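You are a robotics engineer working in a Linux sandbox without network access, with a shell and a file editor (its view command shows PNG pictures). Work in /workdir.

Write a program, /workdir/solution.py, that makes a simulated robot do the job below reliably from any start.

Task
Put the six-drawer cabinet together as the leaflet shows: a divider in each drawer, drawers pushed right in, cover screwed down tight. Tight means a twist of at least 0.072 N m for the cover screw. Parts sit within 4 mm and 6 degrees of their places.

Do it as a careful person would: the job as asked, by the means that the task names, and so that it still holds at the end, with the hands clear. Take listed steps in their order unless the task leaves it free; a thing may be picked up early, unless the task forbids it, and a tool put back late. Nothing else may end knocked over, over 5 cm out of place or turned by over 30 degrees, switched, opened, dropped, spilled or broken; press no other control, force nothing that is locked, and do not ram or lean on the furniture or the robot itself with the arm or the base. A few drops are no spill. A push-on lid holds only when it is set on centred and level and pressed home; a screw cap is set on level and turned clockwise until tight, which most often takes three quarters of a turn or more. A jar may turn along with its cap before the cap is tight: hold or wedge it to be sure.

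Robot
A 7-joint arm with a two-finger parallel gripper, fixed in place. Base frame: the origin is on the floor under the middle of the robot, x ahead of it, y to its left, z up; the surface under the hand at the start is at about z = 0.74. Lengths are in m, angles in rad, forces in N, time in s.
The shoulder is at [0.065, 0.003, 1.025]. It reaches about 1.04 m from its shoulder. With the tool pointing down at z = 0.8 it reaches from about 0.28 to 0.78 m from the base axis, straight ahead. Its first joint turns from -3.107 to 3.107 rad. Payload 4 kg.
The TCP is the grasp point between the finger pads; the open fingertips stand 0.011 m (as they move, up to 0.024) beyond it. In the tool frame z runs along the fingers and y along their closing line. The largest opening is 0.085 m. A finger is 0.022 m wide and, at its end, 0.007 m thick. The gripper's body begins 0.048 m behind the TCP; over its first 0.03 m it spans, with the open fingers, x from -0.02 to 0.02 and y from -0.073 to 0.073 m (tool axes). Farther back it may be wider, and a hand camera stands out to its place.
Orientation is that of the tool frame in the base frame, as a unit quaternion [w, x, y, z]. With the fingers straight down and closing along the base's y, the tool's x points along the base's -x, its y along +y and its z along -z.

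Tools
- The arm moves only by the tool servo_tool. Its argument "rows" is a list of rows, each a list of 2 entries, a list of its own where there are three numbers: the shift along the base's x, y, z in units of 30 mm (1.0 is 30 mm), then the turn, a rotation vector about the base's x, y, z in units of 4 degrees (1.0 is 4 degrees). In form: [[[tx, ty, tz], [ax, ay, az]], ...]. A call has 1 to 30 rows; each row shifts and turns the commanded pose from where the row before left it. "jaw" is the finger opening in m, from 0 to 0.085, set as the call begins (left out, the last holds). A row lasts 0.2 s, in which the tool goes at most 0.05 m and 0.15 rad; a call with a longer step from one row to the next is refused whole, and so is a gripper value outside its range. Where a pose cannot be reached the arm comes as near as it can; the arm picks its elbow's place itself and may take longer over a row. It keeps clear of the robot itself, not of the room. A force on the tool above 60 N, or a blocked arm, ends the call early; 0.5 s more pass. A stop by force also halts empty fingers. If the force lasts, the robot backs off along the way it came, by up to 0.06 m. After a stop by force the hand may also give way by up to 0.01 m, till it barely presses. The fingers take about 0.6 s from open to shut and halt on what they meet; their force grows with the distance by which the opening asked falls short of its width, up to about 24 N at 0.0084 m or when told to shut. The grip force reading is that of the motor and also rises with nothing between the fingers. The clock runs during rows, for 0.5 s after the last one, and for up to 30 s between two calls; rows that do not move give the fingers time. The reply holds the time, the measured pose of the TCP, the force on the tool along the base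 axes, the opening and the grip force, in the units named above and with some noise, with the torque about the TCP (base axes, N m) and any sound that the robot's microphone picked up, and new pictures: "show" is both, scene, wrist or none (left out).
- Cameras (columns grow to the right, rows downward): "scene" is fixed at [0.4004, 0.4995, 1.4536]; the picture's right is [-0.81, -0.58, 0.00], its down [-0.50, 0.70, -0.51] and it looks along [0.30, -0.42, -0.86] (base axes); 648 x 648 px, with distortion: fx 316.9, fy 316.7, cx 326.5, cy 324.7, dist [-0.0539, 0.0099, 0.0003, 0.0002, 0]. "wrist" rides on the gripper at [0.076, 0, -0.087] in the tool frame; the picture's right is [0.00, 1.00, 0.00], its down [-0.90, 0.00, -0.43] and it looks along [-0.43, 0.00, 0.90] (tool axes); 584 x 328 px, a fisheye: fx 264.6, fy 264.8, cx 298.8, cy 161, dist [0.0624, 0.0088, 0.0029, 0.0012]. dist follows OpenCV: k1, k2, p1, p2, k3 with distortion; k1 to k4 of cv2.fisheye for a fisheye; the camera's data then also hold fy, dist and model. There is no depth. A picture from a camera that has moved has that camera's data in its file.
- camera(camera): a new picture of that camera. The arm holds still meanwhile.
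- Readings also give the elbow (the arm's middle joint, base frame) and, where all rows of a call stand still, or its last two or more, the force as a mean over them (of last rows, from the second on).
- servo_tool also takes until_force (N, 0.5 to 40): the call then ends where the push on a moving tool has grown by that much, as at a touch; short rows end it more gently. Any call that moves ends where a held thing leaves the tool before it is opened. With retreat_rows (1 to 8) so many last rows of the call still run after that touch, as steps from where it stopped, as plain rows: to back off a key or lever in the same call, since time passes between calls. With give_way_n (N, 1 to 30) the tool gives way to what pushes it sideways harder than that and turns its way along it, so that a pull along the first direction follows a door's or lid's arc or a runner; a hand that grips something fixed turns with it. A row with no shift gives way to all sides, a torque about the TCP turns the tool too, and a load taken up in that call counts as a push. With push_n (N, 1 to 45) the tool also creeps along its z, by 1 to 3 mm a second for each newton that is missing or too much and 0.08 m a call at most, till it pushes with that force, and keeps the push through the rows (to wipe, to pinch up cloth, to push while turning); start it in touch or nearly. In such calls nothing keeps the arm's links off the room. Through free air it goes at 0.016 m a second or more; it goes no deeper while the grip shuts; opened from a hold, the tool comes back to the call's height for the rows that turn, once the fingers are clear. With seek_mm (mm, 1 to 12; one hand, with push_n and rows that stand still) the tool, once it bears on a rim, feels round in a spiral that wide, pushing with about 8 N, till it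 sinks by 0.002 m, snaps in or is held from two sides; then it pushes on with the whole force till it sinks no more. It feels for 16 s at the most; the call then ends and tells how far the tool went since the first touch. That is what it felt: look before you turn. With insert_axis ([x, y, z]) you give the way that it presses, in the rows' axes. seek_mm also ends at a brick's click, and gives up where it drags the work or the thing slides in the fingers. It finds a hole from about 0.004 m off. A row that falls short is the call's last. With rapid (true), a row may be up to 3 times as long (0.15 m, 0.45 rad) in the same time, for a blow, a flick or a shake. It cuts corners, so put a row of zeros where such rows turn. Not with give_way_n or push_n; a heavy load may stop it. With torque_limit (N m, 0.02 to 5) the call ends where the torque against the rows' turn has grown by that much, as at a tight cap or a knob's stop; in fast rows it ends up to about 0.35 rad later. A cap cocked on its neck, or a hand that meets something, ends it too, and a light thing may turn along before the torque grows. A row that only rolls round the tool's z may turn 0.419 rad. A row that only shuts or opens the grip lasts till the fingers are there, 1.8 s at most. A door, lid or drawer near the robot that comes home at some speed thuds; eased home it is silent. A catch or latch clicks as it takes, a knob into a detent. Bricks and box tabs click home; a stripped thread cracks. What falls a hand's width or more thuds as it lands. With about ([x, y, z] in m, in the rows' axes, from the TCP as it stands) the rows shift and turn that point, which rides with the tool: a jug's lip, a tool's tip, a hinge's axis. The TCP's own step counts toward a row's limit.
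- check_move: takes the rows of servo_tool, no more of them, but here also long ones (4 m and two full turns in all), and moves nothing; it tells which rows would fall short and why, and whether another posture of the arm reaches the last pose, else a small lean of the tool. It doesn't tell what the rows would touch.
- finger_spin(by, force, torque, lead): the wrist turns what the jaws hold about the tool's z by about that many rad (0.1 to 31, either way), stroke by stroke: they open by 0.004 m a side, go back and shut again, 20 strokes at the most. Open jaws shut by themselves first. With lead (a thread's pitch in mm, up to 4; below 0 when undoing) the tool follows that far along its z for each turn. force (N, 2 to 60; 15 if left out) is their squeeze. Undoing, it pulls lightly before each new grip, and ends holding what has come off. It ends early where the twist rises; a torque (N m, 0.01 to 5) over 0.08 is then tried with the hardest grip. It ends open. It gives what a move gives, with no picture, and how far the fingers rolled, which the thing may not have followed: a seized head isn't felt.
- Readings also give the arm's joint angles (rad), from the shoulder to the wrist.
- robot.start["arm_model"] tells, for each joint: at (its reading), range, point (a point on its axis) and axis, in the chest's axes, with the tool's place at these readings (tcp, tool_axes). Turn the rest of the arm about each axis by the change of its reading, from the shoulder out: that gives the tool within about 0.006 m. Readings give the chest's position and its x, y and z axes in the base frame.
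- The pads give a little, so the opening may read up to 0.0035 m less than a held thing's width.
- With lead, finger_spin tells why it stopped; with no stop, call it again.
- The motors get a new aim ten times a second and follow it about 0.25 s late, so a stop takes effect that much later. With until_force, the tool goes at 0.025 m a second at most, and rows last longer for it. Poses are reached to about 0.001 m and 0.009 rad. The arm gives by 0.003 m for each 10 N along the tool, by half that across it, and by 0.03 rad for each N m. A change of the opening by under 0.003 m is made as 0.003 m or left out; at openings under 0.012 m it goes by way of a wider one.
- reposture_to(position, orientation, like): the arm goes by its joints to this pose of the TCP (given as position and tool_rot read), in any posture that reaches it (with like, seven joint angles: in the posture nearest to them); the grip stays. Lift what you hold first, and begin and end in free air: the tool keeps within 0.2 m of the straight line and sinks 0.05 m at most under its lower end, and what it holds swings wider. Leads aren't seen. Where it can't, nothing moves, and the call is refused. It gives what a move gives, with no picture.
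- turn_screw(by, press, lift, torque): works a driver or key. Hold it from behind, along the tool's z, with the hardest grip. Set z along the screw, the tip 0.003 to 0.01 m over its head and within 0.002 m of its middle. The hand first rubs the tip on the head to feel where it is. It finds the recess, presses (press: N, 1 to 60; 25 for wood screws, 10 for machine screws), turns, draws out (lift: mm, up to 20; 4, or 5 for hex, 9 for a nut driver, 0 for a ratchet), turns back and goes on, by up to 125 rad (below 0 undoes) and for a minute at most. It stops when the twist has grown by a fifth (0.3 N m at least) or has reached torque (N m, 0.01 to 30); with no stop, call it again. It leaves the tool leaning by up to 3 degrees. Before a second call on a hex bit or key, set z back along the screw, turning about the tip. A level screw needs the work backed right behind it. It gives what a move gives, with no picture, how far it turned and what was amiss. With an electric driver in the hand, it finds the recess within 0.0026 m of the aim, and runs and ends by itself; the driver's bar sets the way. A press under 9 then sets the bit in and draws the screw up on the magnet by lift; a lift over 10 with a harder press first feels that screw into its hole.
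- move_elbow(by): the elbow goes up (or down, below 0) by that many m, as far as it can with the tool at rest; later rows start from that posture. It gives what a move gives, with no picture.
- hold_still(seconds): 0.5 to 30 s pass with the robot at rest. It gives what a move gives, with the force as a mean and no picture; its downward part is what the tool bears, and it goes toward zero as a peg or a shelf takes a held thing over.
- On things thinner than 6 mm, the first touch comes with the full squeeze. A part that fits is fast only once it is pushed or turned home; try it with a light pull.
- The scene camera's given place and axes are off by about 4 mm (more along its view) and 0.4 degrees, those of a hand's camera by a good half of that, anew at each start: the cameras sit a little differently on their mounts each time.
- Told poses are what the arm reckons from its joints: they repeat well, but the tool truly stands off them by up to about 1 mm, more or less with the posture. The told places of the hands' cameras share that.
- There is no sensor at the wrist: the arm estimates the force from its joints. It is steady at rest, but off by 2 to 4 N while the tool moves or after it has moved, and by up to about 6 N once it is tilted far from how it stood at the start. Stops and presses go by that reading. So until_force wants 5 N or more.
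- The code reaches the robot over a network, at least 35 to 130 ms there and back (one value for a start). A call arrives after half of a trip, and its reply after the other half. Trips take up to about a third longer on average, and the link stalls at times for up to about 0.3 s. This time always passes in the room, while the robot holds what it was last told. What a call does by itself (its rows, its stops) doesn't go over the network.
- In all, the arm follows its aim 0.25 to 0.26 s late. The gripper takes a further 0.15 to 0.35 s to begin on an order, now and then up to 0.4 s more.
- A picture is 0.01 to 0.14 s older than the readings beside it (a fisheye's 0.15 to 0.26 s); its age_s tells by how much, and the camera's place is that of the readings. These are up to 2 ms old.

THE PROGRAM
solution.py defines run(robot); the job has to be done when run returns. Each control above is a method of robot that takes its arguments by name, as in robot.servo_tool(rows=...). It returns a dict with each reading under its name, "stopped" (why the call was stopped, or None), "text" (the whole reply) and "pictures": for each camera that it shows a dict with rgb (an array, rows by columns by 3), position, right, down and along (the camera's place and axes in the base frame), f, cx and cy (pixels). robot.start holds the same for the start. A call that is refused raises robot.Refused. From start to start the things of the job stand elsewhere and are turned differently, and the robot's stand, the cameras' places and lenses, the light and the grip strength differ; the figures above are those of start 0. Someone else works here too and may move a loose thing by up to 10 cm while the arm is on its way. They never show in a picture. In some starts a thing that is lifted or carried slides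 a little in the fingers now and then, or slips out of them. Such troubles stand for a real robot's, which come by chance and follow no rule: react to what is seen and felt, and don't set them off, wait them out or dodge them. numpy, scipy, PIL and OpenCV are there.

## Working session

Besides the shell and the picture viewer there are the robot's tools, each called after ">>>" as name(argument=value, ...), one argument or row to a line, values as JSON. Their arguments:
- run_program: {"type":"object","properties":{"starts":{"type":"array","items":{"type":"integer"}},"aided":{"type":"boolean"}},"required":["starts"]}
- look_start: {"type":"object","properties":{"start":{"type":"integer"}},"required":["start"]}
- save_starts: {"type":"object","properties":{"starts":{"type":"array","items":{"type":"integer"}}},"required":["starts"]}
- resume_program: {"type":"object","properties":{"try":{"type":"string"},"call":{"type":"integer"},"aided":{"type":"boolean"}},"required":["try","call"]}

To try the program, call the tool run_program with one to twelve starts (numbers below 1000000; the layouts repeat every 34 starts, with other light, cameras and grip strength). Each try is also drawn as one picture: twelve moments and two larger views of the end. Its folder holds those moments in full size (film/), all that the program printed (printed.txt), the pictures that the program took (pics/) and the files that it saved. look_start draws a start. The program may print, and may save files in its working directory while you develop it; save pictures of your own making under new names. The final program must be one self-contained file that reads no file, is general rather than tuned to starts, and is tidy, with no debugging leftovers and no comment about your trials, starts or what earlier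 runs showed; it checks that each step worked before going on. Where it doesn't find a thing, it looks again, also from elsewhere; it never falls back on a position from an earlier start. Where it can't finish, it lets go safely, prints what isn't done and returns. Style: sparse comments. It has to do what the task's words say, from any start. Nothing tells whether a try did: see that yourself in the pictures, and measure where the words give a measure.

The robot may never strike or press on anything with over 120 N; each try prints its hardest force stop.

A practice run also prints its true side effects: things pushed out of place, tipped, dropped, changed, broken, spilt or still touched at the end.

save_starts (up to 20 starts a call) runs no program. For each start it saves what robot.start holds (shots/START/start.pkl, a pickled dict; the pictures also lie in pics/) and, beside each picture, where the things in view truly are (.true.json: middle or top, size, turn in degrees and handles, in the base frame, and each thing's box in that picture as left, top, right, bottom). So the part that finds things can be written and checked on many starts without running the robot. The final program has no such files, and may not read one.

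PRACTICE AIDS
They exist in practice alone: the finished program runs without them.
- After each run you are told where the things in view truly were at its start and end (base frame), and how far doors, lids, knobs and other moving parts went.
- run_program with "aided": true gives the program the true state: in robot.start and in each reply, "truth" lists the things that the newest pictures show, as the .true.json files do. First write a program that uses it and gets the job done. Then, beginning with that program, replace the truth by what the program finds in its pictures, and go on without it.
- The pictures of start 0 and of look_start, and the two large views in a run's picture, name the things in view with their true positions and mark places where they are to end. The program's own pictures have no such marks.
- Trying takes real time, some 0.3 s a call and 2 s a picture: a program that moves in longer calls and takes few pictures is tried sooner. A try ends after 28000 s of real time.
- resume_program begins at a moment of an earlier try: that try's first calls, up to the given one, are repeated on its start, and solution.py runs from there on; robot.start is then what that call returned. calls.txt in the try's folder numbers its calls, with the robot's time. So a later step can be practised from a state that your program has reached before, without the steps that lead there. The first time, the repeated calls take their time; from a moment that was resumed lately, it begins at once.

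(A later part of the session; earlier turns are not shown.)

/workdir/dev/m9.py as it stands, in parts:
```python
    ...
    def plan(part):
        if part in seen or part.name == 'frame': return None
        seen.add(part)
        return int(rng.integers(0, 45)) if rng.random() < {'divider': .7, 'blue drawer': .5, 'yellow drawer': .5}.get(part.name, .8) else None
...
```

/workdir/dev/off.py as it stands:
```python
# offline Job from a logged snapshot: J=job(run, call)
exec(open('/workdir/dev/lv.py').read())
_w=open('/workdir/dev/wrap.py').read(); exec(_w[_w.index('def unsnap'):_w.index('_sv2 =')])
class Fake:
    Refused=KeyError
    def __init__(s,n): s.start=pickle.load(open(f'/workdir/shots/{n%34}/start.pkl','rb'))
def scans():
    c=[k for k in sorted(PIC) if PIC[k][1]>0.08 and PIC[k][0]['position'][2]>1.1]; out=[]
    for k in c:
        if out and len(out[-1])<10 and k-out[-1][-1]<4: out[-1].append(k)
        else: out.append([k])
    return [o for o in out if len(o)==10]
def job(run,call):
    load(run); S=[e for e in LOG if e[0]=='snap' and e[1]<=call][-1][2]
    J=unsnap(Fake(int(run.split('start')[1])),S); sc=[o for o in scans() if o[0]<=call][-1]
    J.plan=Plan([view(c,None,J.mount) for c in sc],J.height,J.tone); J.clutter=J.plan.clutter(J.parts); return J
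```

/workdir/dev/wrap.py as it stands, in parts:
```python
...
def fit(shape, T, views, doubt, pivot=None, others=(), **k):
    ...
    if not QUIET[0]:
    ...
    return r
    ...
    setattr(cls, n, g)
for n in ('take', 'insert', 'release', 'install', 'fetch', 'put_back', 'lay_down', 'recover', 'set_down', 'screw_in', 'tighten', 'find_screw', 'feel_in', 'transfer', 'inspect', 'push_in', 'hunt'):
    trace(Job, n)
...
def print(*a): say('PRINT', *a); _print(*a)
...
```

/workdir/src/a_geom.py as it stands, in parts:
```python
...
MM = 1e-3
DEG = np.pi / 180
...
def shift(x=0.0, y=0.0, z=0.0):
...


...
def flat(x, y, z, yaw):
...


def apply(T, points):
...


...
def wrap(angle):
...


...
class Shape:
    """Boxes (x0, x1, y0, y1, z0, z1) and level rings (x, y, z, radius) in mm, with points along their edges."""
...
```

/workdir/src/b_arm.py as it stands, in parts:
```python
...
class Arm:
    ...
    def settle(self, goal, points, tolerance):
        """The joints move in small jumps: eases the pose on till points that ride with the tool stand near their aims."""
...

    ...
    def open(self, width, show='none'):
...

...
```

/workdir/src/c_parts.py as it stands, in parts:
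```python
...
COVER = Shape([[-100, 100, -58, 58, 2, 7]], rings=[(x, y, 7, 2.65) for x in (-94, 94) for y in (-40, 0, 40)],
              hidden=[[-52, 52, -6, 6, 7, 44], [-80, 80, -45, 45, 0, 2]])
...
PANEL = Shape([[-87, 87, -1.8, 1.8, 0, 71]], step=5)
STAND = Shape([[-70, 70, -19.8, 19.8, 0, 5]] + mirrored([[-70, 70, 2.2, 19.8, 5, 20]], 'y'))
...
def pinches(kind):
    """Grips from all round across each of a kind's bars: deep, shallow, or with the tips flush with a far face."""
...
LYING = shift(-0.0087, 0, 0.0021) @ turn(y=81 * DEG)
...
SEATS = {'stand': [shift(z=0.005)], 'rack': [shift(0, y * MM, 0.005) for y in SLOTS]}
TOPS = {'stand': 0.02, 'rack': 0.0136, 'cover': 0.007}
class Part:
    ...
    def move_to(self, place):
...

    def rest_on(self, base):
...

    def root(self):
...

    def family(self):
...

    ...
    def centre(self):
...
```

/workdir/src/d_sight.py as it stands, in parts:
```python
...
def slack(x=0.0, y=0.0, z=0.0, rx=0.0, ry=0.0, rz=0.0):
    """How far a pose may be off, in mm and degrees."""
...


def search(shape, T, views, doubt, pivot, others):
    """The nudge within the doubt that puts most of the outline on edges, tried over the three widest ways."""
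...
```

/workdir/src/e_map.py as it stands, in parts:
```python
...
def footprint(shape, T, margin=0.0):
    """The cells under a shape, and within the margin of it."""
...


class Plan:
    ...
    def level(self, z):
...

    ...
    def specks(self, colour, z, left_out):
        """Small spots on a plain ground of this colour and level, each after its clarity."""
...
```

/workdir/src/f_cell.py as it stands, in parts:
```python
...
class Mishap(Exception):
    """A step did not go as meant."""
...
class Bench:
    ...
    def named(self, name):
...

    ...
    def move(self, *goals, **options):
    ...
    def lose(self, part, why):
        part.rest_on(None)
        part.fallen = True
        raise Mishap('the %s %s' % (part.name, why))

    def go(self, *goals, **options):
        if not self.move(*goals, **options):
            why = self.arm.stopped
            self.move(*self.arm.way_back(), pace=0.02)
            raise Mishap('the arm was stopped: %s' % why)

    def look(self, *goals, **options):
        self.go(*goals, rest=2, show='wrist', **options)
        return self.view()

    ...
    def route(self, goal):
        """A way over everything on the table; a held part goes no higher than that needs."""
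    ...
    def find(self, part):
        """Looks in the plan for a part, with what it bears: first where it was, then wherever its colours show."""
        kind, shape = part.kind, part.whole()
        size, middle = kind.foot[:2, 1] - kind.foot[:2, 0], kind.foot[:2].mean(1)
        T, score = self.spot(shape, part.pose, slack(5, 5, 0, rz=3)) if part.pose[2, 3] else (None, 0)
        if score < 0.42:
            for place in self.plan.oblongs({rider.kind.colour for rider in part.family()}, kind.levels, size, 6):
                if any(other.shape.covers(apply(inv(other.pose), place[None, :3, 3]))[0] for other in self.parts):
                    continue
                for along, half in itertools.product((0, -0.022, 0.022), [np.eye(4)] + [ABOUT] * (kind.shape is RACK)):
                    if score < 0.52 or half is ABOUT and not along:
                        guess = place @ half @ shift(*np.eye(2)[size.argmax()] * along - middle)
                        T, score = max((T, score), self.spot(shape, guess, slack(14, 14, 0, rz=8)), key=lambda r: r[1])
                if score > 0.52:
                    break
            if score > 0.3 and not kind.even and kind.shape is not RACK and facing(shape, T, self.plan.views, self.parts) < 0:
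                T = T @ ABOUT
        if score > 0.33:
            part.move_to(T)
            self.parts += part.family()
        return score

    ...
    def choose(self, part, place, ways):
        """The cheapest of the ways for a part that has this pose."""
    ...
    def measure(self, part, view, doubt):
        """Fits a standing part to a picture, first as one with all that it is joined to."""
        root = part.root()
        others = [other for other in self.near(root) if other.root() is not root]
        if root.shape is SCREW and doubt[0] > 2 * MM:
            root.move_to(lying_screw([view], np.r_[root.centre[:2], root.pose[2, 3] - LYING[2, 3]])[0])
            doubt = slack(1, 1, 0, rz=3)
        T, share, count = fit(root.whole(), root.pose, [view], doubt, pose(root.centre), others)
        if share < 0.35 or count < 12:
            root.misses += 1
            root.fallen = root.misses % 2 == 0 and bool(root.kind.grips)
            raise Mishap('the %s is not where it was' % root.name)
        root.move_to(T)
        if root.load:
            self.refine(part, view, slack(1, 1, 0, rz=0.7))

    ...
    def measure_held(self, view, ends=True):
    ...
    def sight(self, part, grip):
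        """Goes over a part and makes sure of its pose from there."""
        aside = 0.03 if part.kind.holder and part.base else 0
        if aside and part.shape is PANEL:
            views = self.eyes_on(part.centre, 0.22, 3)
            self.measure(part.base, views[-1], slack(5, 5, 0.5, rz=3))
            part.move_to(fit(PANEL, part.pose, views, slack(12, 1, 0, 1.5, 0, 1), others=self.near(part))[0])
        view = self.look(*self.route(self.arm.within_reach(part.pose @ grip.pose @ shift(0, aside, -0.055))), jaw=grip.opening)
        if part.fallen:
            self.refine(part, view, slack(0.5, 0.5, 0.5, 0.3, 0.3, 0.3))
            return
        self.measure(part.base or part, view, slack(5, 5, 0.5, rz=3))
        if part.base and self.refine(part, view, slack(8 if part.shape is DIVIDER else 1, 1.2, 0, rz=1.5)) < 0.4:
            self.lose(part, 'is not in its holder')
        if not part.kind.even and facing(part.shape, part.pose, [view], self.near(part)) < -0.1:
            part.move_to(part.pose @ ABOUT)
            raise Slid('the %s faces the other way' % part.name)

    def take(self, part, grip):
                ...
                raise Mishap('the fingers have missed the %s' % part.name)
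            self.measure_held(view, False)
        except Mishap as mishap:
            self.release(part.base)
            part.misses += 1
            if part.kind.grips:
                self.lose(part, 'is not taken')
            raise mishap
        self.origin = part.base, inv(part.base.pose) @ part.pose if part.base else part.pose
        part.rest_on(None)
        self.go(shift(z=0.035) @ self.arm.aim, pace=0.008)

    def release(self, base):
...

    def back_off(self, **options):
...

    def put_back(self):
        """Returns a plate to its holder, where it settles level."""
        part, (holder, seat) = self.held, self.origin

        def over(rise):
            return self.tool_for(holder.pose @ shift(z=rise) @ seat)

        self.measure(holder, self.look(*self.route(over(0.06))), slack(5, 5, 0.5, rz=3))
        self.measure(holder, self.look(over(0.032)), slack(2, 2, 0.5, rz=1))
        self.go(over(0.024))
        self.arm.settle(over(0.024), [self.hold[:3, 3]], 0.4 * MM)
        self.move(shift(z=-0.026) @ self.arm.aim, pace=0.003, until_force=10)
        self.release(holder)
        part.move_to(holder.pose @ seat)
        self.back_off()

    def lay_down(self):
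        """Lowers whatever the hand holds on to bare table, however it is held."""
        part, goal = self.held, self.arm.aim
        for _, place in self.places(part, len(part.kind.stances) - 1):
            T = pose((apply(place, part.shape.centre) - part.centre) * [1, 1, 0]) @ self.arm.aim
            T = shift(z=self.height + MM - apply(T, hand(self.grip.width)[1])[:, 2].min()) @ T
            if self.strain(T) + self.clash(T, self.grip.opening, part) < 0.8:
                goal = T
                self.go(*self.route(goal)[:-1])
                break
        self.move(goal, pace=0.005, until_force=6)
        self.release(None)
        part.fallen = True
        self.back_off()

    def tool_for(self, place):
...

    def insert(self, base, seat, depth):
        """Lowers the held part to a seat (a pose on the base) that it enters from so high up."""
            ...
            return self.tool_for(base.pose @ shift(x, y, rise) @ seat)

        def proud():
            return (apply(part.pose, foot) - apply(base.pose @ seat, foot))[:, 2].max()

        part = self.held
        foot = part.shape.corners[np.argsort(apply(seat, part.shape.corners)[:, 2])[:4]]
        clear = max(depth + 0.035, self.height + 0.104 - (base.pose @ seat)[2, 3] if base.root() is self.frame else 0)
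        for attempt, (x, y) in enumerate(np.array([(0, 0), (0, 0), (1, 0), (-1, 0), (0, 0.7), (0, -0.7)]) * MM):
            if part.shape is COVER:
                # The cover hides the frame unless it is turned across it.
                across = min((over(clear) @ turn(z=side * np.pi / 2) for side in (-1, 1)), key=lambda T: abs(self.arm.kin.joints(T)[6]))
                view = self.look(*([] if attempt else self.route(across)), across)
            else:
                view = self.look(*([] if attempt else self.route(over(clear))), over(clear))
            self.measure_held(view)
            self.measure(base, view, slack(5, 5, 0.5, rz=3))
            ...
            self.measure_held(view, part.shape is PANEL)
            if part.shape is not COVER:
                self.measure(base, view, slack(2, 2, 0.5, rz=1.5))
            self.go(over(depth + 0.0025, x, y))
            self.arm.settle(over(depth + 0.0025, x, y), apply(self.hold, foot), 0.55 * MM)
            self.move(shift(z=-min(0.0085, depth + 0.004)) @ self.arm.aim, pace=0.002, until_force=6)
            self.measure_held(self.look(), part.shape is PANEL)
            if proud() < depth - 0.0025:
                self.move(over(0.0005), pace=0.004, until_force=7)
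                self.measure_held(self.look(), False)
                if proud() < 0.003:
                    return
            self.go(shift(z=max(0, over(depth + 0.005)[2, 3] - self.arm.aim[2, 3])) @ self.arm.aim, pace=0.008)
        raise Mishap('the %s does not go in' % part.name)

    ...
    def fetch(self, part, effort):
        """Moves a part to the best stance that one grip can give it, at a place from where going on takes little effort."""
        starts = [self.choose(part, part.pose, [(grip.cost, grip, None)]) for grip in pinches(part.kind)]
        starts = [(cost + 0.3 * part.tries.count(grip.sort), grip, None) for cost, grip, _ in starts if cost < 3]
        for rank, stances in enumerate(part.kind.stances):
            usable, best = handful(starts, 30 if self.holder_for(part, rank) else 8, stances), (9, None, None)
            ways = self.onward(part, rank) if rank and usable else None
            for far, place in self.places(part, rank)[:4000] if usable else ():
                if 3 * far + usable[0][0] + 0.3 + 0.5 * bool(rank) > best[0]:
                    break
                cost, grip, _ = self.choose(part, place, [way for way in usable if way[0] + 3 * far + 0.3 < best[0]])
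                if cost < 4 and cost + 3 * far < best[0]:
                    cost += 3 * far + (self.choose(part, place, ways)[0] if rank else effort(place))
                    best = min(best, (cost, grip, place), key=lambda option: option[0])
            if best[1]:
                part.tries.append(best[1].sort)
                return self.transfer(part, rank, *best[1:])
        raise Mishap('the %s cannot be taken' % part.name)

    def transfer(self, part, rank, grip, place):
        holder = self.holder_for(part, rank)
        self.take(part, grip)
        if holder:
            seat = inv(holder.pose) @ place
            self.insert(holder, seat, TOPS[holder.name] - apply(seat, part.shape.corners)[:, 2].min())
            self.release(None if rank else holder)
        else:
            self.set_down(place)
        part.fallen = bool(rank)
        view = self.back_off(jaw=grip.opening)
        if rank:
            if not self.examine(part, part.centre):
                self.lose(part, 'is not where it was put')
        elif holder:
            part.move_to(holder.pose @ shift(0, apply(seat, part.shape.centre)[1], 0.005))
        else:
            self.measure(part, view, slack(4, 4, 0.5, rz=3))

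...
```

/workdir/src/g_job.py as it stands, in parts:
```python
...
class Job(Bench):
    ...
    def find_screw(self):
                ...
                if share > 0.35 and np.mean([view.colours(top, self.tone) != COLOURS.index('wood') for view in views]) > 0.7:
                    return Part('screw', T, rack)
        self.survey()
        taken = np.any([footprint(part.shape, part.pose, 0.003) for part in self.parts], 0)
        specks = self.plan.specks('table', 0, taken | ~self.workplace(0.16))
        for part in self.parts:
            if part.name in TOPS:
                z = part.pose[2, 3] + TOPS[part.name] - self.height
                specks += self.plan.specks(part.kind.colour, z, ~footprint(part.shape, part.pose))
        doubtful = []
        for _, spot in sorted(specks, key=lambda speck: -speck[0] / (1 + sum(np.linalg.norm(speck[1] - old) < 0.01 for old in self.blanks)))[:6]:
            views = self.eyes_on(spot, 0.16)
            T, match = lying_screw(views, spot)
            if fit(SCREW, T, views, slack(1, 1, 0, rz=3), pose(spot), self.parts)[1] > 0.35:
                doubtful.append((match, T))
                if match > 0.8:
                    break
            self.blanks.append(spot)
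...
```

```bash
cd /workdir && python - <<'E'
def sub(f,a,b,n=1):
    s=open(f).read(); assert s.count(a)>=1,(f,a); open(f,'w').write(s.replace(a,b,n))
def cut(f,a,b,new):
    s=open(f).read(); i=s.index(a); j=s.index(b,i); open(f,'w').write(s[:i]+new+s[j:])
f='src/f_cell.py'
cut(f,"    def put_back(self):","    def lay_down",'''    def slot_in(self, holder, seat):
        """Lowers the held plate into a slot of its holder, feeling for the slot if it bears on the rim."""
        def over(rise):
            return self.tool_for(holder.pose @ shift(z=rise) @ seat)

        def proud():
            return (self.arm.tool - over(0))[2, 3]

        depth = TOPS[holder.name] - apply(seat, self.held.shape.corners)[:, 2].min()
        for attempt in range(3):
            view = self.look(*([] if attempt else self.route(over(depth + 0.045))), over(depth + 0.045))
            self.measure_held(view, False)
            self.measure(holder, view, slack(7, 7, 0.5, rz=3))
            self.measure(holder, self.look(over(depth + 0.017), pace=0.01), slack(2, 2, 0.5, rz=1))
            self.move(over(depth + 0.007), pace=0.005, until_force=8)
            self.arm.settle(over(depth + 0.007), [self.hold[:3, 3]], 0.4 * MM)
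            self.move(shift(z=-depth - 0.008) @ self.arm.aim, pace=0.003, until_force=7)
            if proud() > 0.0025:
                self.move(rest=3, push_n=8, seek_mm=2.5, insert_axis=[0, 0, -1])
            if proud() < 0.7 * depth:
                return
        raise Mishap('the %s does not go into its holder' % self.held.name)

    def put_back(self):
        """Returns a plate to its holder, where it settles level."""
        part, (holder, seat) = self.held, self.origin
        self.slot_in(holder, seat)
        self.release(holder)
        part.move_to(holder.pose @ seat)
        self.back_off()

''')
sub(f,'''            self.insert(holder, seat, TOPS[holder.name] - apply(seat, part.shape.corners)[:, 2].min())
''','''            self.slot_in(holder, seat)
''')
sub(f,"[(0, 0), (0, 0), (1, 0), (-1, 0), (0, 0.7), (0, -0.7)]","[(0, 0), (0, 0), (0, 0.7), (1, 0), (-1, 0), (0, -0.7)]")
sub(f,'''                self.move(over(0.0005), pace=0.004, until_force=7)
''','''                # Once in, the panel keeps to the lips behind it, clear of the partitions.
                self.move(over(0.0005, x, y + 0.001 * (part.shape is PANEL)), pace=0.004, until_force=7)
''')
sub(f,'''        self.measure(part.base or part, view, slack(5, 5, 0.5, rz=3))
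        if part.base and self.refine''','''        self.measure(part.base or part, view, slack(7, 7, 0.5, rz=3))
        if part.base and self.refine''')
sub(f,'''            self.measure(part.base, views[-1], slack(5, 5, 0.5, rz=3))
''','''            self.measure(part.base, views[-1], slack(7, 7, 0.5, rz=3))
''')
sub(f,'''            root.fallen = root.misses % 2 == 0 and bool(root.kind.grips)
''','''            if root.misses % 2 == 0 and (root.kind.grips or root.shape is STAND and root.load):
                self.lose((root.load or [root])[0], 'is not where it was')
''')
sub(f,'''        raise Mishap('the %s cannot be taken' % part.name)
''','''        self.lose(part, 'cannot be taken')
''')
cut(f,"        part.fallen = True\n        if np.abs(T[2, :3])","        part.move_to(T)\n        self.parts += part.family()\n        return True",'''        part.fallen = True
        if np.abs(T[2, :3]).max() > 0.98 and np.abs(apply(level - T, part.shape.corners)).max() < 2 * MM:
            T = fit(part.shape, level, views, slack(1.5, 1.5, 0, rz=2), centre, self.parts)[0]
            part.fallen = bool(part.kind.holder) or T[2, 2] < 0.9
        for holder in self.named(part.kind.holder):
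            along = apply(inv(holder.pose), centre[:3, 3])[0]
            for seat in (holder.pose @ shift(along) @ seat for seat in SEATS[holder.name]):
                if abs(along) < 0.02 and cKDTree(apply(seat, part.shape.corners)).query(apply(T, part.shape.corners))[0].max() < 0.004:
                    T, part.fallen = seat, False
                    part.rest_on(holder)
''')
f='src/g_job.py'
sub(f,'''                specks += self.plan.specks(part.kind.colour, z, ~footprint(part.shape, part.pose))
''','''                handle = footprint(Shape([[-58, 58, -12, 12, 0, 9]]), part.pose) & (part.shape is COVER)
                specks += [(0.6 * clarity, spot) for clarity, spot in self.plan.specks(part.kind.colour, z, handle | ~footprint(part.shape, part.pose))]
''')
sub('dev/wrap.py',"'put_back', ","'put_back', 'slot_in', ")
E
sed -n '/def settle/,/def reposture/p;/def move/,/def way_back/p' src/b_arm.py | head -5; sed -n '/def recover/,/def roomy/p' src/g_job.py; python - <<'E'
exec(open('/workdir/dev/off.py').read())
J=job('027_start9',512)
s=Part('screw',flat(0.8035,0.1956,J.height,-90*DEG)@LYING); J.parts.append(s)
for g in pinches(s.kind):
    c=J.choose(s,s.pose,[(g.cost,g,None)])[0]
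    if c<99: print(g.sort,round(c,2),round(g.cost,2))
E
```

```text
    def move(self, *goals, pace=0.04, spin=0.11, rest=0, show='none', **options):
        """Goes through the poses in straight lines; False if the arm was stopped on the way."""
        path = [self.aim]
        for goal in goals:
            path += self.between(path[-1], goal, pace, spin)
    def recover(self, trouble):
        """Frees the hand, finds out how things stand, and sets fallen parts right."""
        if self.held and isinstance(trouble, Slid):
            self.put_back()
        elif self.held:
            self.lay_down()
        elif self.arm.tool[2, 3] < self.height + 0.15:
            self.move(self.arm.within_reach(self.arm.aim @ shift(z=-0.04)), pace=0.01)
        for screw in self.named('screw'):
            if not screw.fitted:
                screw.rest_on(None)
                self.parts.remove(screw)
        if not isinstance(trouble, Slid):
            self.survey()
        for part in sorted(self.parts, key=lambda part: -part.centre[2]):
            self.tidy(part)

    def roomy(self, place, spare):
(1, 285, 0) 2.64 0.6
(1, 285, 1) 1.45 0.6
(1, 285, 0) 2.59 0.44
(1, 285, 1) 1.29 0.44
(1, 285, 0) 2.72 0.39
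(1, 285, 1) 1.25 0.39
(1, 285, 0) 3.12 0.53
(1, 285, 1) 1.4 0.53
(1, 300, 0) 1.56 0.45
(1, 300, 1) 0.89 0.45
(1, 300, 0) 1.72 0.52
(1, 300, 1) 0.98 0.52
(1, 315, 0) 1.59 0.52
(1, 315, 1) 6.53 0.52
```

```bash
cd /workdir && python - <<'E'
def sub(f,a,b,n=1):
    s=open(f).read(); assert s.count(a)>=1,(f,a); open(f,'w').write(s.replace(a,b,n))
sub('src/g_job.py',"if self.held and isinstance(trouble, Slid):","if self.held and self.held.kind.holder and self.origin:")
f='src/f_cell.py'
sub(f,"        part, (holder, seat) = self.held, self.origin\n","        part, (holder, seat), self.origin = self.held, self.origin, None\n")
sub(f,"self.origin = part.base, inv(part.base.pose) @ part.pose if part.base else part.pose","self.origin = part.base and (part.base, inv(part.base.pose) @ part.pose)")
E
V=0 ./build.sh dev ""; python -c "import solution"
```

```text
2050 solution.py
```

>>> run_program(
  starts=[7,8,9,10],
  aided=true,
)

```text
start 7: the program ran to its end; ended at 4728 s after 1321 calls; force stops 0; side effects: none; picture: runs/029_start7/film.png
truly, at the start (base frame, m): cabinet frame middle [0.557, -0.12, 0.786], turned 9.0 degrees; cabinet back panel middle [0.529, -0.376, 0.78], turned -87.0 degrees; cabinet shelf middle [0.655, -0.374, 0.758], turned -88.0 degrees; blue plastic drawer middle [0.47, 0.171, 0.756], turned -87.0 degrees; white divider middle [0.419, 0.037, 0.758], turned -75.0 degrees; blue plastic drawer middle [0.428, 0.407, 0.756], turned -46.0 degrees; white divider middle [0.451, 0.046, 0.758], turned -75.0 degrees; blue plastic drawer middle [0.622, 0.256, 0.756], turned -99.0 degrees; white divider middle [0.484, 0.055, 0.758], turned -75.0 degrees; yellow plastic drawer middle [0.471, 0.287, 0.756], turned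 -79.0 degrees; white divider middle [0.517, 0.064, 0.758], turned -75.0 degrees; yellow plastic drawer middle [0.619, 0.168, 0.756], turned -90.0 degrees; white divider middle [0.55, 0.073, 0.758], turned -75.0 degrees; yellow plastic drawer middle [0.666, 0.395, 0.756], turned -115.0 degrees; white divider middle [0.583, 0.082, 0.758], turned -75.0 degrees; cabinet cover middle [0.429, -0.309, 0.762], turned -88.0 degrees
truly, at the end (base frame, m): cabinet frame middle [0.557, -0.12, 0.786], turned 9.0 degrees; cabinet back panel middle [0.549, -0.069, 0.791], turned 9.0 degrees; cabinet shelf middle [0.557, -0.122, 0.808], turned -171.0 degrees; blue plastic drawer middle [0.615, -0.118, 0.772], turned 9.0 degrees; blue plastic drawer middle [0.502, -0.136, 0.772], turned 9.0 degrees; blue plastic drawer middle [0.558, -0.127, 0.772], turned 9.0 degrees; yellow plastic drawer middle [0.559, -0.127, 0.81], turned 9.0 degrees; yellow plastic drawer middle [0.502, -0.136, 0.81], turned 9.0 degrees; yellow plastic drawer middle [0.614, -0.118, 0.81], turned 9.0 degrees; cabinet cover middle [0.556, -0.12, 0.848], turned 9.0 degrees; cover screw middle [0.65, -0.106, 0.827], turned -72.0 degrees; slotted divider block middle [0.518, 0.064, 0.747], turned -75.0 degrees
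The cabinet is assembled.

start 8: the program ran to its end; ended at 2140 s after 653 calls; force stops 0; side effects: none; picture: runs/029_start8/film.png
truly, at the start (base frame, m): cabinet frame middle [0.572, 0.062, 0.786], turned 103.0 degrees; cabinet back panel middle [0.613, -0.172, 0.78], turned -80.0 degrees; cabinet shelf middle [0.752, -0.039, 0.758], turned 69.0 degrees; blue plastic drawer middle [0.517, 0.321, 0.756], turned -89.0 degrees; white divider middle [0.486, 0.236, 0.758], turned -93.0 degrees; blue plastic drawer middle [0.478, 0.487, 0.756], turned -101.0 degrees; white divider middle [0.52, 0.234, 0.758], turned -93.0 degrees; blue plastic drawer middle [0.64, 0.405, 0.756], turned -89.0 degrees; white divider middle [0.554, 0.232, 0.758], turned -93.0 degrees; yellow plastic drawer middle [0.509, 0.401, 0.756], turned -90.0 degrees; white divider middle [0.588, 0.23, 0.758], turned -93.0 degrees; yellow plastic drawer middle [0.686, 0.326, 0.756], turned -84.0 degrees; white divider middle [0.622, 0.228, 0.758], turned -93.0 degrees; yellow plastic drawer middle [0.621, 0.513, 0.756], turned -73.0 degrees; white divider middle [0.656, 0.227, 0.758], turned -93.0 degrees; cabinet cover middle [0.487, -0.202, 0.762], turned -82.0 degrees
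truly, at the end (base frame, m): cabinet frame middle [0.572, 0.061, 0.786], turned 103.0 degrees; cabinet back panel middle [0.522, 0.049, 0.791], turned -76.0 degrees; cabinet cover middle [0.572, 0.061, 0.848], turned -77.0 degrees; cover screw middle [0.55, 0.152, 0.827], turned -6.0 degrees; cover screw middle [0.594, -0.03, 0.827], turned -116.0 degrees; slotted panel block middle [0.613, -0.172, 0.75], turned -80.0 degrees; slotted divider block middle [0.591, 0.23, 0.747], turned -93.0 degrees
The cabinet is assembled.

start 9: the program ran to its end; ended at 1662 s after 579 calls; force stops 0; side effects: none; picture: runs/029_start9/film.png
truly, at the start (base frame, m): cabinet frame middle [0.586, 0.078, 0.786], turned -26.0 degrees; cabinet back panel middle [0.608, -0.224, 0.78], turned -80.0 degrees; cabinet shelf middle [0.78, -0.186, 0.758], turned -100.0 degrees; blue plastic drawer middle [0.485, 0.326, 0.756], turned -93.0 degrees; white divider middle [0.486, 0.229, 0.758], turned -90.0 degrees; blue plastic drawer middle [0.501, 0.571, 0.756], turned -156.0 degrees; white divider middle [0.52, 0.229, 0.758], turned -90.0 degrees; blue plastic drawer middle [0.654, 0.405, 0.756], turned -76.0 degrees; white divider middle [0.554, 0.229, 0.758], turned -90.0 degrees; yellow plastic drawer middle [0.472, 0.43, 0.756], turned -105.0 degrees; white divider middle [0.588, 0.23, 0.758], turned -90.0 degrees; yellow plastic drawer middle [0.692, 0.316, 0.756], turned -93.0 degrees; white divider middle [0.622, 0.23, 0.758], turned -90.0 degrees; yellow plastic drawer middle [0.709, 0.558, 0.756], turned -35.0 degrees; white divider middle [0.656, 0.23, 0.758], turned -90.0 degrees; cabinet cover middle [0.476, -0.144, 0.762], turned -89.0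 degrees
truly, at the end (base frame, m): cabinet frame middle [0.587, 0.077, 0.786], turned -26.0 degrees; cabinet back panel middle [0.61, 0.124, 0.791], turned -26.0 degrees; cabinet shelf middle [0.587, 0.076, 0.808], turned -26.0 degrees; blue plastic drawer middle [0.585, 0.071, 0.772], turned -26.0 degrees; blue plastic drawer middle [0.636, 0.046, 0.772], turned -26.0 degrees; blue plastic drawer middle [0.533, 0.096, 0.772], turned -25.0 degrees; white divider middle [0.639, 0.052, 0.773], turned -26.0 degrees; yellow plastic drawer middle [0.584, 0.072, 0.81], turned -26.0 degrees; yellow plastic drawer middle [0.533, 0.096, 0.81], turned -26.0 degrees; yellow plastic drawer middle [0.636, 0.046, 0.81], turned -26.0 degrees; white divider middle [0.64, 0.052, 0.811], turned -26.0 degrees; cabinet cover middle [0.587, 0.077, 0.848], turned -26.0 degrees; slotted panel block middle [0.609, -0.224, 0.75], turned -80.0 degrees; green screwdriver middle [0.638, -0.351, 0.755], turned -4.0 degrees; slotted divider block middle [0.591, 0.229, 0.747], turned -90.0 degrees; nail brush middle [0.96, -0.36, 0.757], turned -110.0 degrees
+ T[:3, 3] ~^^^^^^^^ TypeError: 'NoneType' object is not subscriptable

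start 10: the program ran to its end; ended at 2345 s after 731 calls; force stops 0; side effects: none; picture: runs/029_start10/film.png
truly, at the start (base frame, m): cabinet frame middle [0.455, 0.031, 0.786], turned 9.0 degrees; cabinet back panel middle [0.62, -0.253, 0.78], turned -79.0 degrees; cabinet shelf middle [0.683, -0.02, 0.758], turned 178.0 degrees; blue plastic drawer middle [0.488, 0.257, 0.756], turned -87.0 degrees; white divider middle [0.414, 0.153, 0.758], turned -83.0 degrees; blue plastic drawer middle [0.473, 0.468, 0.756], turned -10.0 degrees; white divider middle [0.447, 0.157, 0.758], turned -83.0 degrees; blue plastic drawer middle [0.685, 0.371, 0.756], turned -79.0 degrees; white divider middle [0.481, 0.161, 0.758], turned -83.0 degrees; yellow plastic drawer middle [0.526, 0.34, 0.756], turned -90.0 degrees; white divider middle [0.515, 0.165, 0.758], turned -83.0 degrees; yellow plastic drawer middle [0.619, 0.268, 0.756], turned -90.0 degrees; white divider middle [0.548, 0.17, 0.758], turned -83.0 degrees; yellow plastic drawer middle [0.642, 0.49, 0.756], turned 95.0 degrees; white divider middle [0.582, 0.174, 0.758], turned -83.0 degrees; cabinet cover middle [0.428, -0.168, 0.762], turned -88.0 degrees
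truly, at the end (base frame, m): cabinet frame middle [0.454, 0.031, 0.786], turned 9.0 degrees; cabinet back panel middle [0.447, 0.082, 0.791], turned 9.0 degrees; yellow plastic drawer middle [0.456, 0.024, 0.81], turned 9.0 degrees; yellow plastic drawer middle [0.4, 0.014, 0.81], turned 9.0 degrees; yellow plastic drawer middle [0.512, 0.033, 0.81], turned 9.0 degrees; cabinet cover middle [0.455, 0.031, 0.848], turned 9.0 degrees; slotted divider block middle [0.518, 0.166, 0.747], turned -83.0 degrees; slotted panel block middle [0.62, -0.253, 0.75], turned -78.0 degrees; leaflet middle [0.892, 0.051, 0.873], turned -92.0 degrees
The cabinet is assembled.
```

```bash
cd /workdir; cat > dev/r.sh <<'E'
#!/bin/bash
# compact report
for d in "$@"; do for r in /workdir/runs/$d; do echo "== $(basename $r)"; python - $r <<'P'
import sys,re
L=open(sys.argv[1]+'/log.txt').read().split('\n'); out=[]; taps=0; infeel=0
for l in L:
    t=l[11:].strip(); c=l[:4].strip()
    if t.startswith('feel_in'): infeel=1; taps=0
    if infeel and t.startswith('touch'): taps+=1; continue
    if infeel and (t.startswith('release') or 'MISHAP' in t): infeel=0; out.append('taps%d'%taps)
    if t.startswith('head'): out.append('h'+t[5:])
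    elif 'finger_spin' in t: out.append('s'+re.search(r'rolled: (\S+?)\|',t+'|').group(1)[:4]+('!' if 'twist' in t or 'hard' in t else ''))
    elif t.startswith('touch'): out.append('T%s:%s'%(c,t.split('z')[-1][:-2]))
    elif t.startswith('take'): out.append('['+t[5:8]+']')
    elif t.startswith('MISHAP'): out.append('\n %s !! %s'%(c,t[10:90]))
    elif t.startswith('!'): out.append('\n %s %s'%(c,t[:75]))
    elif t.startswith(('transfer','lay_down','put_back','push_in','REFUSED','nudge')): out.append('<%s %s>'%(c,t[:50]))
    elif t.startswith('LOCATE'): out.append('\n %s %s'%(c,re.sub(r'spot.*?\] ','',t)[:-3]))
    elif t.startswith('lying') and 'lying' not in (out or [''])[-1][:0]: out.append('ly'+t.split()[-1])
    elif t.startswith(('END','PRINT','cpu','RESULT')): out.append('\n %s %s'%(l[:10],t[:400]))
print(' '.join(out))
P
done; done
E
chmod +x dev/r.sh; dev/r.sh '029*'
```

```text
== 029_start10

 16 LOCATE 46 shelf at [274.3, -12.6, 841.3] up [0.98, 0.1, 0.18] merit 0.15 
 17 ! servo_tool z222  out of reach, approached as far as the arm can: row 23 ( 
 18 !! hunt the arm was stopped: it fell short 
 35 LOCATE 99 shelf at [288.6, -193.6, 768.3] up [0.09, -0.01, -1.0] merit 0.12 
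 35 !! install no frame is to be seen 
 51 LOCATE 148 shelf at [291.8, -37.8, 837.1] up [-1.0, 0.01, -0.0] merit 0.08 
 56 LOCATE 163 shelf at [682.7, -20.2, 756.3] up [-0.0, 0.01, 1.0] merit 0.61 <56 transfer shelf 0 w3 c0.23 (3, 255, 0)> [she] 
 68 !! install no frame is to be seen [bac] T110:94 [blu] [blu] [blu] [div] T192:56 [div] [div] [she] [yel] [yel] 
 270 ! servo_tool z156 stopped in row 4: the held thing left the tool; the comma 
 270 !! insert the yellow drawer has slipped out 
 286 LOCATE 890 yellow drawer at [504.7, 338.0, 755.5] up [0.01, 0.01, 1.0] merit 0.67 [yel] <314 transfer yellow drawer 0 w52 c0.12 (0, 255, 1)> [yel] [yel] [div] 
 346 ! servo_tool z151 stopped in row 4: the held thing left the tool; the comma 
 346 !! insert the divider has slipped out 
 362 LOCATE 1127 divider at [807.1, 133.5, 749.0] up [-0.01, 0.69, 0.73] merit 0.42 
 368 LOCATE 1144 divider at [548.9, 169.2, 758.0] up [0.01, -0.04, 1.0] merit 0.61 [div] T380:94 [div] [div] [cov] ly0.82 <447 transfer screw 0 w18 c0.31 (1, 270, 0)> [scr] ly0.8 ly0.75 [scr] ly0.81 taps5 h8.1 s14.9 h7.9 s14.9 h4.0 s7.67! h3.2 s4.99 ly0.69 ly0.81 <580 transfer screw 0 w8 c0.33 (0, 150, 0)> [scr] ly0.77 ly0.75 [scr] ly0.83 taps4 h8.4 s14.9 h5.9 s14.9 h3.9 s14.3 h3.1 s8.74 
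 690 !! tighten the fingers have missed the screw h3.4 s5.76! h3.0 s4.99 
  731  2345 PRINT The cabinet is assembled. 
  731  2345 cpu 224
== 029_start7
[bac] [blu] [blu] 
 60 !! take the blue drawer is not taken 
 77 LOCATE 235 blue drawer at [725.8, 234.0, 755.0] up [0.02, 0.01, -1.0] merit 0.62 
 77 !! fetch the blue drawer cannot be taken 
 96 LOCATE 290 blue drawer at [725.9, 234.1, 754.8] up [0.03, 0.01, -1.0] merit 0.64 
 96 !! fetch the blue drawer cannot be taken 
 114 LOCATE 343 blue drawer at [725.9, 234.0, 755.0] up [0.03, 0.01, -1.0] merit 0.63 
 114 !! fetch the blue drawer cannot be taken 
 132 LOCATE 396 blue drawer at [726.0, 234.0, 754.8] up [0.03, 0.01, -1.0] merit 0.61 
 132 !! fetch the blue drawer cannot be taken 
 151 LOCATE 451 blue drawer at [713.3, 236.4, 756.1] up [-0.08, -0.01, -1.0] merit 0.58 <151 transfer blue drawer 1 w3 c0.28 (3, 45, 1)> [blu] 
 171 LOCATE 504 blue drawer at [660.7, 248.4, 796.3] up [-0.0, -1.0, -0.0] merit 0.57 <171 transfer blue drawer 0 w3 c0.16 (3, 315, 0)> [blu] [blu] [blu] [div] [div] [div] 
 270 !! insert the divider is not in the hand as meant <270 put_back> [div] 
 303 !! insert the divider is not in the hand as meant <303 put_back> T311:50 
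 312 ! servo_tool z41 stopped in row 3: it sank and bears again, or is held from [div] [she] [yel] [yel] [yel] [div] [div] [div] [cov] ly0.79 ly0.79 ly0.7 ly0.74 ly0.6 ly0.57 <507 transfer screw 0 w18 c0.44 (1, 255, 1)> [scr] ly0.87 
 515 !! take the screw is not taken ly0.65 ly0.53 ly0.8 ly0.59 ly0.67 ly0.67 [scr] ly0.81 taps3 h7.5 s14.6 h4.6 s14.6 h3.2 s8.79! h2.6 s4.99 ly0.57 ly0.71 ly0.7 ly0.64 ly0.7 ly0.79 <678 transfer screw 0 w18 c0.60 (1, 255, 1)> [scr] ly0.86 
 691 !! take the screw is not taken ly0.7 ly0.69 ly0.71 ly0.7 ly0.68 ly0.67 <740 transfer screw 0 w8 c0.33 (0, 150, 0)> [scr] ly0.68 
 749 !! take the screw is not taken ly0.66 ly0.66 ly0.62 ly0.62 ly0.7 ly0.57 [scr] ly0.68 
 801 !! take the arm was stopped: it fell short ly0.6 ly0.66 ly0.72 ly0.69 ly0.73 ly0.73 <849 transfer screw 0 w8 c0.26 (0, 210, 0)> [scr] ly0.75 
 859 !! take the screw is not taken ly0.71 ly0.69 ly0.66 ly0.63 ly0.64 ly0.62 <907 transfer screw 0 w8 c0.43 (0, 180, 0)> [scr] ly0.7 
 910 !! take the screw is not where it was ly0.64 ly0.71 ly0.73 ly0.68 ly0.67 ly0.69 [scr] ly0.68 
 962 !! take the screw is not where it was ly0.61 ly0.68 ly0.73 ly0.71 ly0.71 ly0.65 <1009 transfer screw 0 w8 c0.54 (0, 195, 0)> [scr] ly0.68 
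 1025 !! take the screw is not taken ly0.54 ly0.73 ly0.72 ly0.66 ly0.69 ly0.68 <1073 transfer screw 0 w8 c0.54 (0, 195, 0)> [scr] ly0.68 
 1090 !! take the screw is not taken ly0.69 ly0.65 ly0.7 ly0.71 ly0.69 ly0.68 <1140 transfer screw 0 w8 c0.54 (0, 195, 0)> [scr] ly0.69 
 1157 !! take the screw is not taken ly0.72 ly0.66 ly0.79 ly0.66 ly0.62 ly0.7 <1206 transfer screw 0 w18 c0.44 (1, 255, 1)> [scr] ly0.85 ly0.81 [scr] ly0.84 taps1 h7.5 s14.9 h6.4 T1269:115 s14.9 h4.1 s10.2 h3.5 s9.19 h3.0 s8.32 h2.9 s3.05! h3.5 T1317:115 s4.99 
 1321  4728 PRINT The cabinet is assembled. 
 1321  4728 cpu 698
== 029_start8
[bac] [blu] [blu] [blu] [div] [div] [div] [she] [yel] 
 165 ! servo_tool z74 stopped in row 5: the held thing left the tool; the comman 
 165 !! take the yellow drawer has slipped out 
 182 LOCATE 588 yellow drawer at [686.3, 326.5, 755.7] up [0.02, -0.0, 1.0] merit 0.62 [yel] [yel] <232 transfer yellow drawer 0 w52 c0.10 (0, 285, 0)> [yel] [yel] [div] [div] T324:96 T340:96 
 342 !! insert the divider does not go in <342 put_back> [div] [div] [cov] [scr] taps3 h8.0 s14.9 h6.2 s14.9 h4.3 s8.84! h3.2 s4.99 ly0.8 [scr] ly0.83 taps1 h8.2 s14.9 h6.4 s8.86 h4.7 s13.4 h3.0 s14.9 h3.1 s14.9 h3.0 s14.9 h3.0 s11.8 h3.1 s2.86! h3.1 s2.51! 
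  653  2140 PRINT The cabinet is assembled. 
  653  2140 cpu 88
== 029_start9
[bac] T32:158 [blu] [blu] <95 transfer blue drawer 0 w3 c0.09 (5, 195, 0)> [blu] [blu] [div] [div] [div] [she] [yel] [yel] <236 transfer yellow drawer 0 w52 c0.14 (0, 300, 0)> [yel] [yel] [div] 
 268 !! insert the divider has slid in the fingers <268 put_back> T272:50 
 273 ! servo_tool z42 stopped in row 3: it sank and bears again, or is held from [div] [div] [div] [cov] [scr] taps2 h7.8 s14.6 h5.8 s14.6 h4.0 s8.62! h3.2 s0.03! ly0.8 <450 transfer screw 0 w18 c0.45 (1, 300, 1)> [scr] ly0.79 
 457 !! take the screw is not taken ly0.7 ly0.83 <493 transfer screw 0 w18 c0.45 (1, 300, 1)> [scr] ly0.78 
 500 !! take the screw is not taken ly0.84 <531 transfer screw 0 w18 c0.45 (1, 300, 1)> [scr] ly0.72 
 540 !! take the screw is not taken ly0.79 ly0.72 
  579  1662 END ) ~^^^^^^^^^^^^ File "solution.py", line 1751, in find_screw T, match = lying_screw(views, spot) ~~~~~~~~~~~^^^^^^^^^^^^^ File "solution.py", line 2023, in lying_screw r = _ls(*a); say(' lying', apply(r[0], SCREW.centre)[:2].round(4).tolist(), round(np.arctan2(r[0][1, 2], r[0][0, 2]) / DEG), round(float(r[1]), 2)); return r ~~~~~^^^^^^^^^^^^^^^^^^^^ File "solution.py", line 41, in apply return 
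  579  1662 cpu 150
```

```bash
cd /workdir && ls && wc -l src/*.py
```

```text
build.sh
dev
pics
runs
shots
solution.py
src
start0
v
   193 src/a_geom.py
   155 src/b_arm.py
   206 src/c_parts.py
   391 src/d_sight.py
   119 src/e_map.py
   555 src/f_cell.py
   281 src/g_job.py
  1900 total
```

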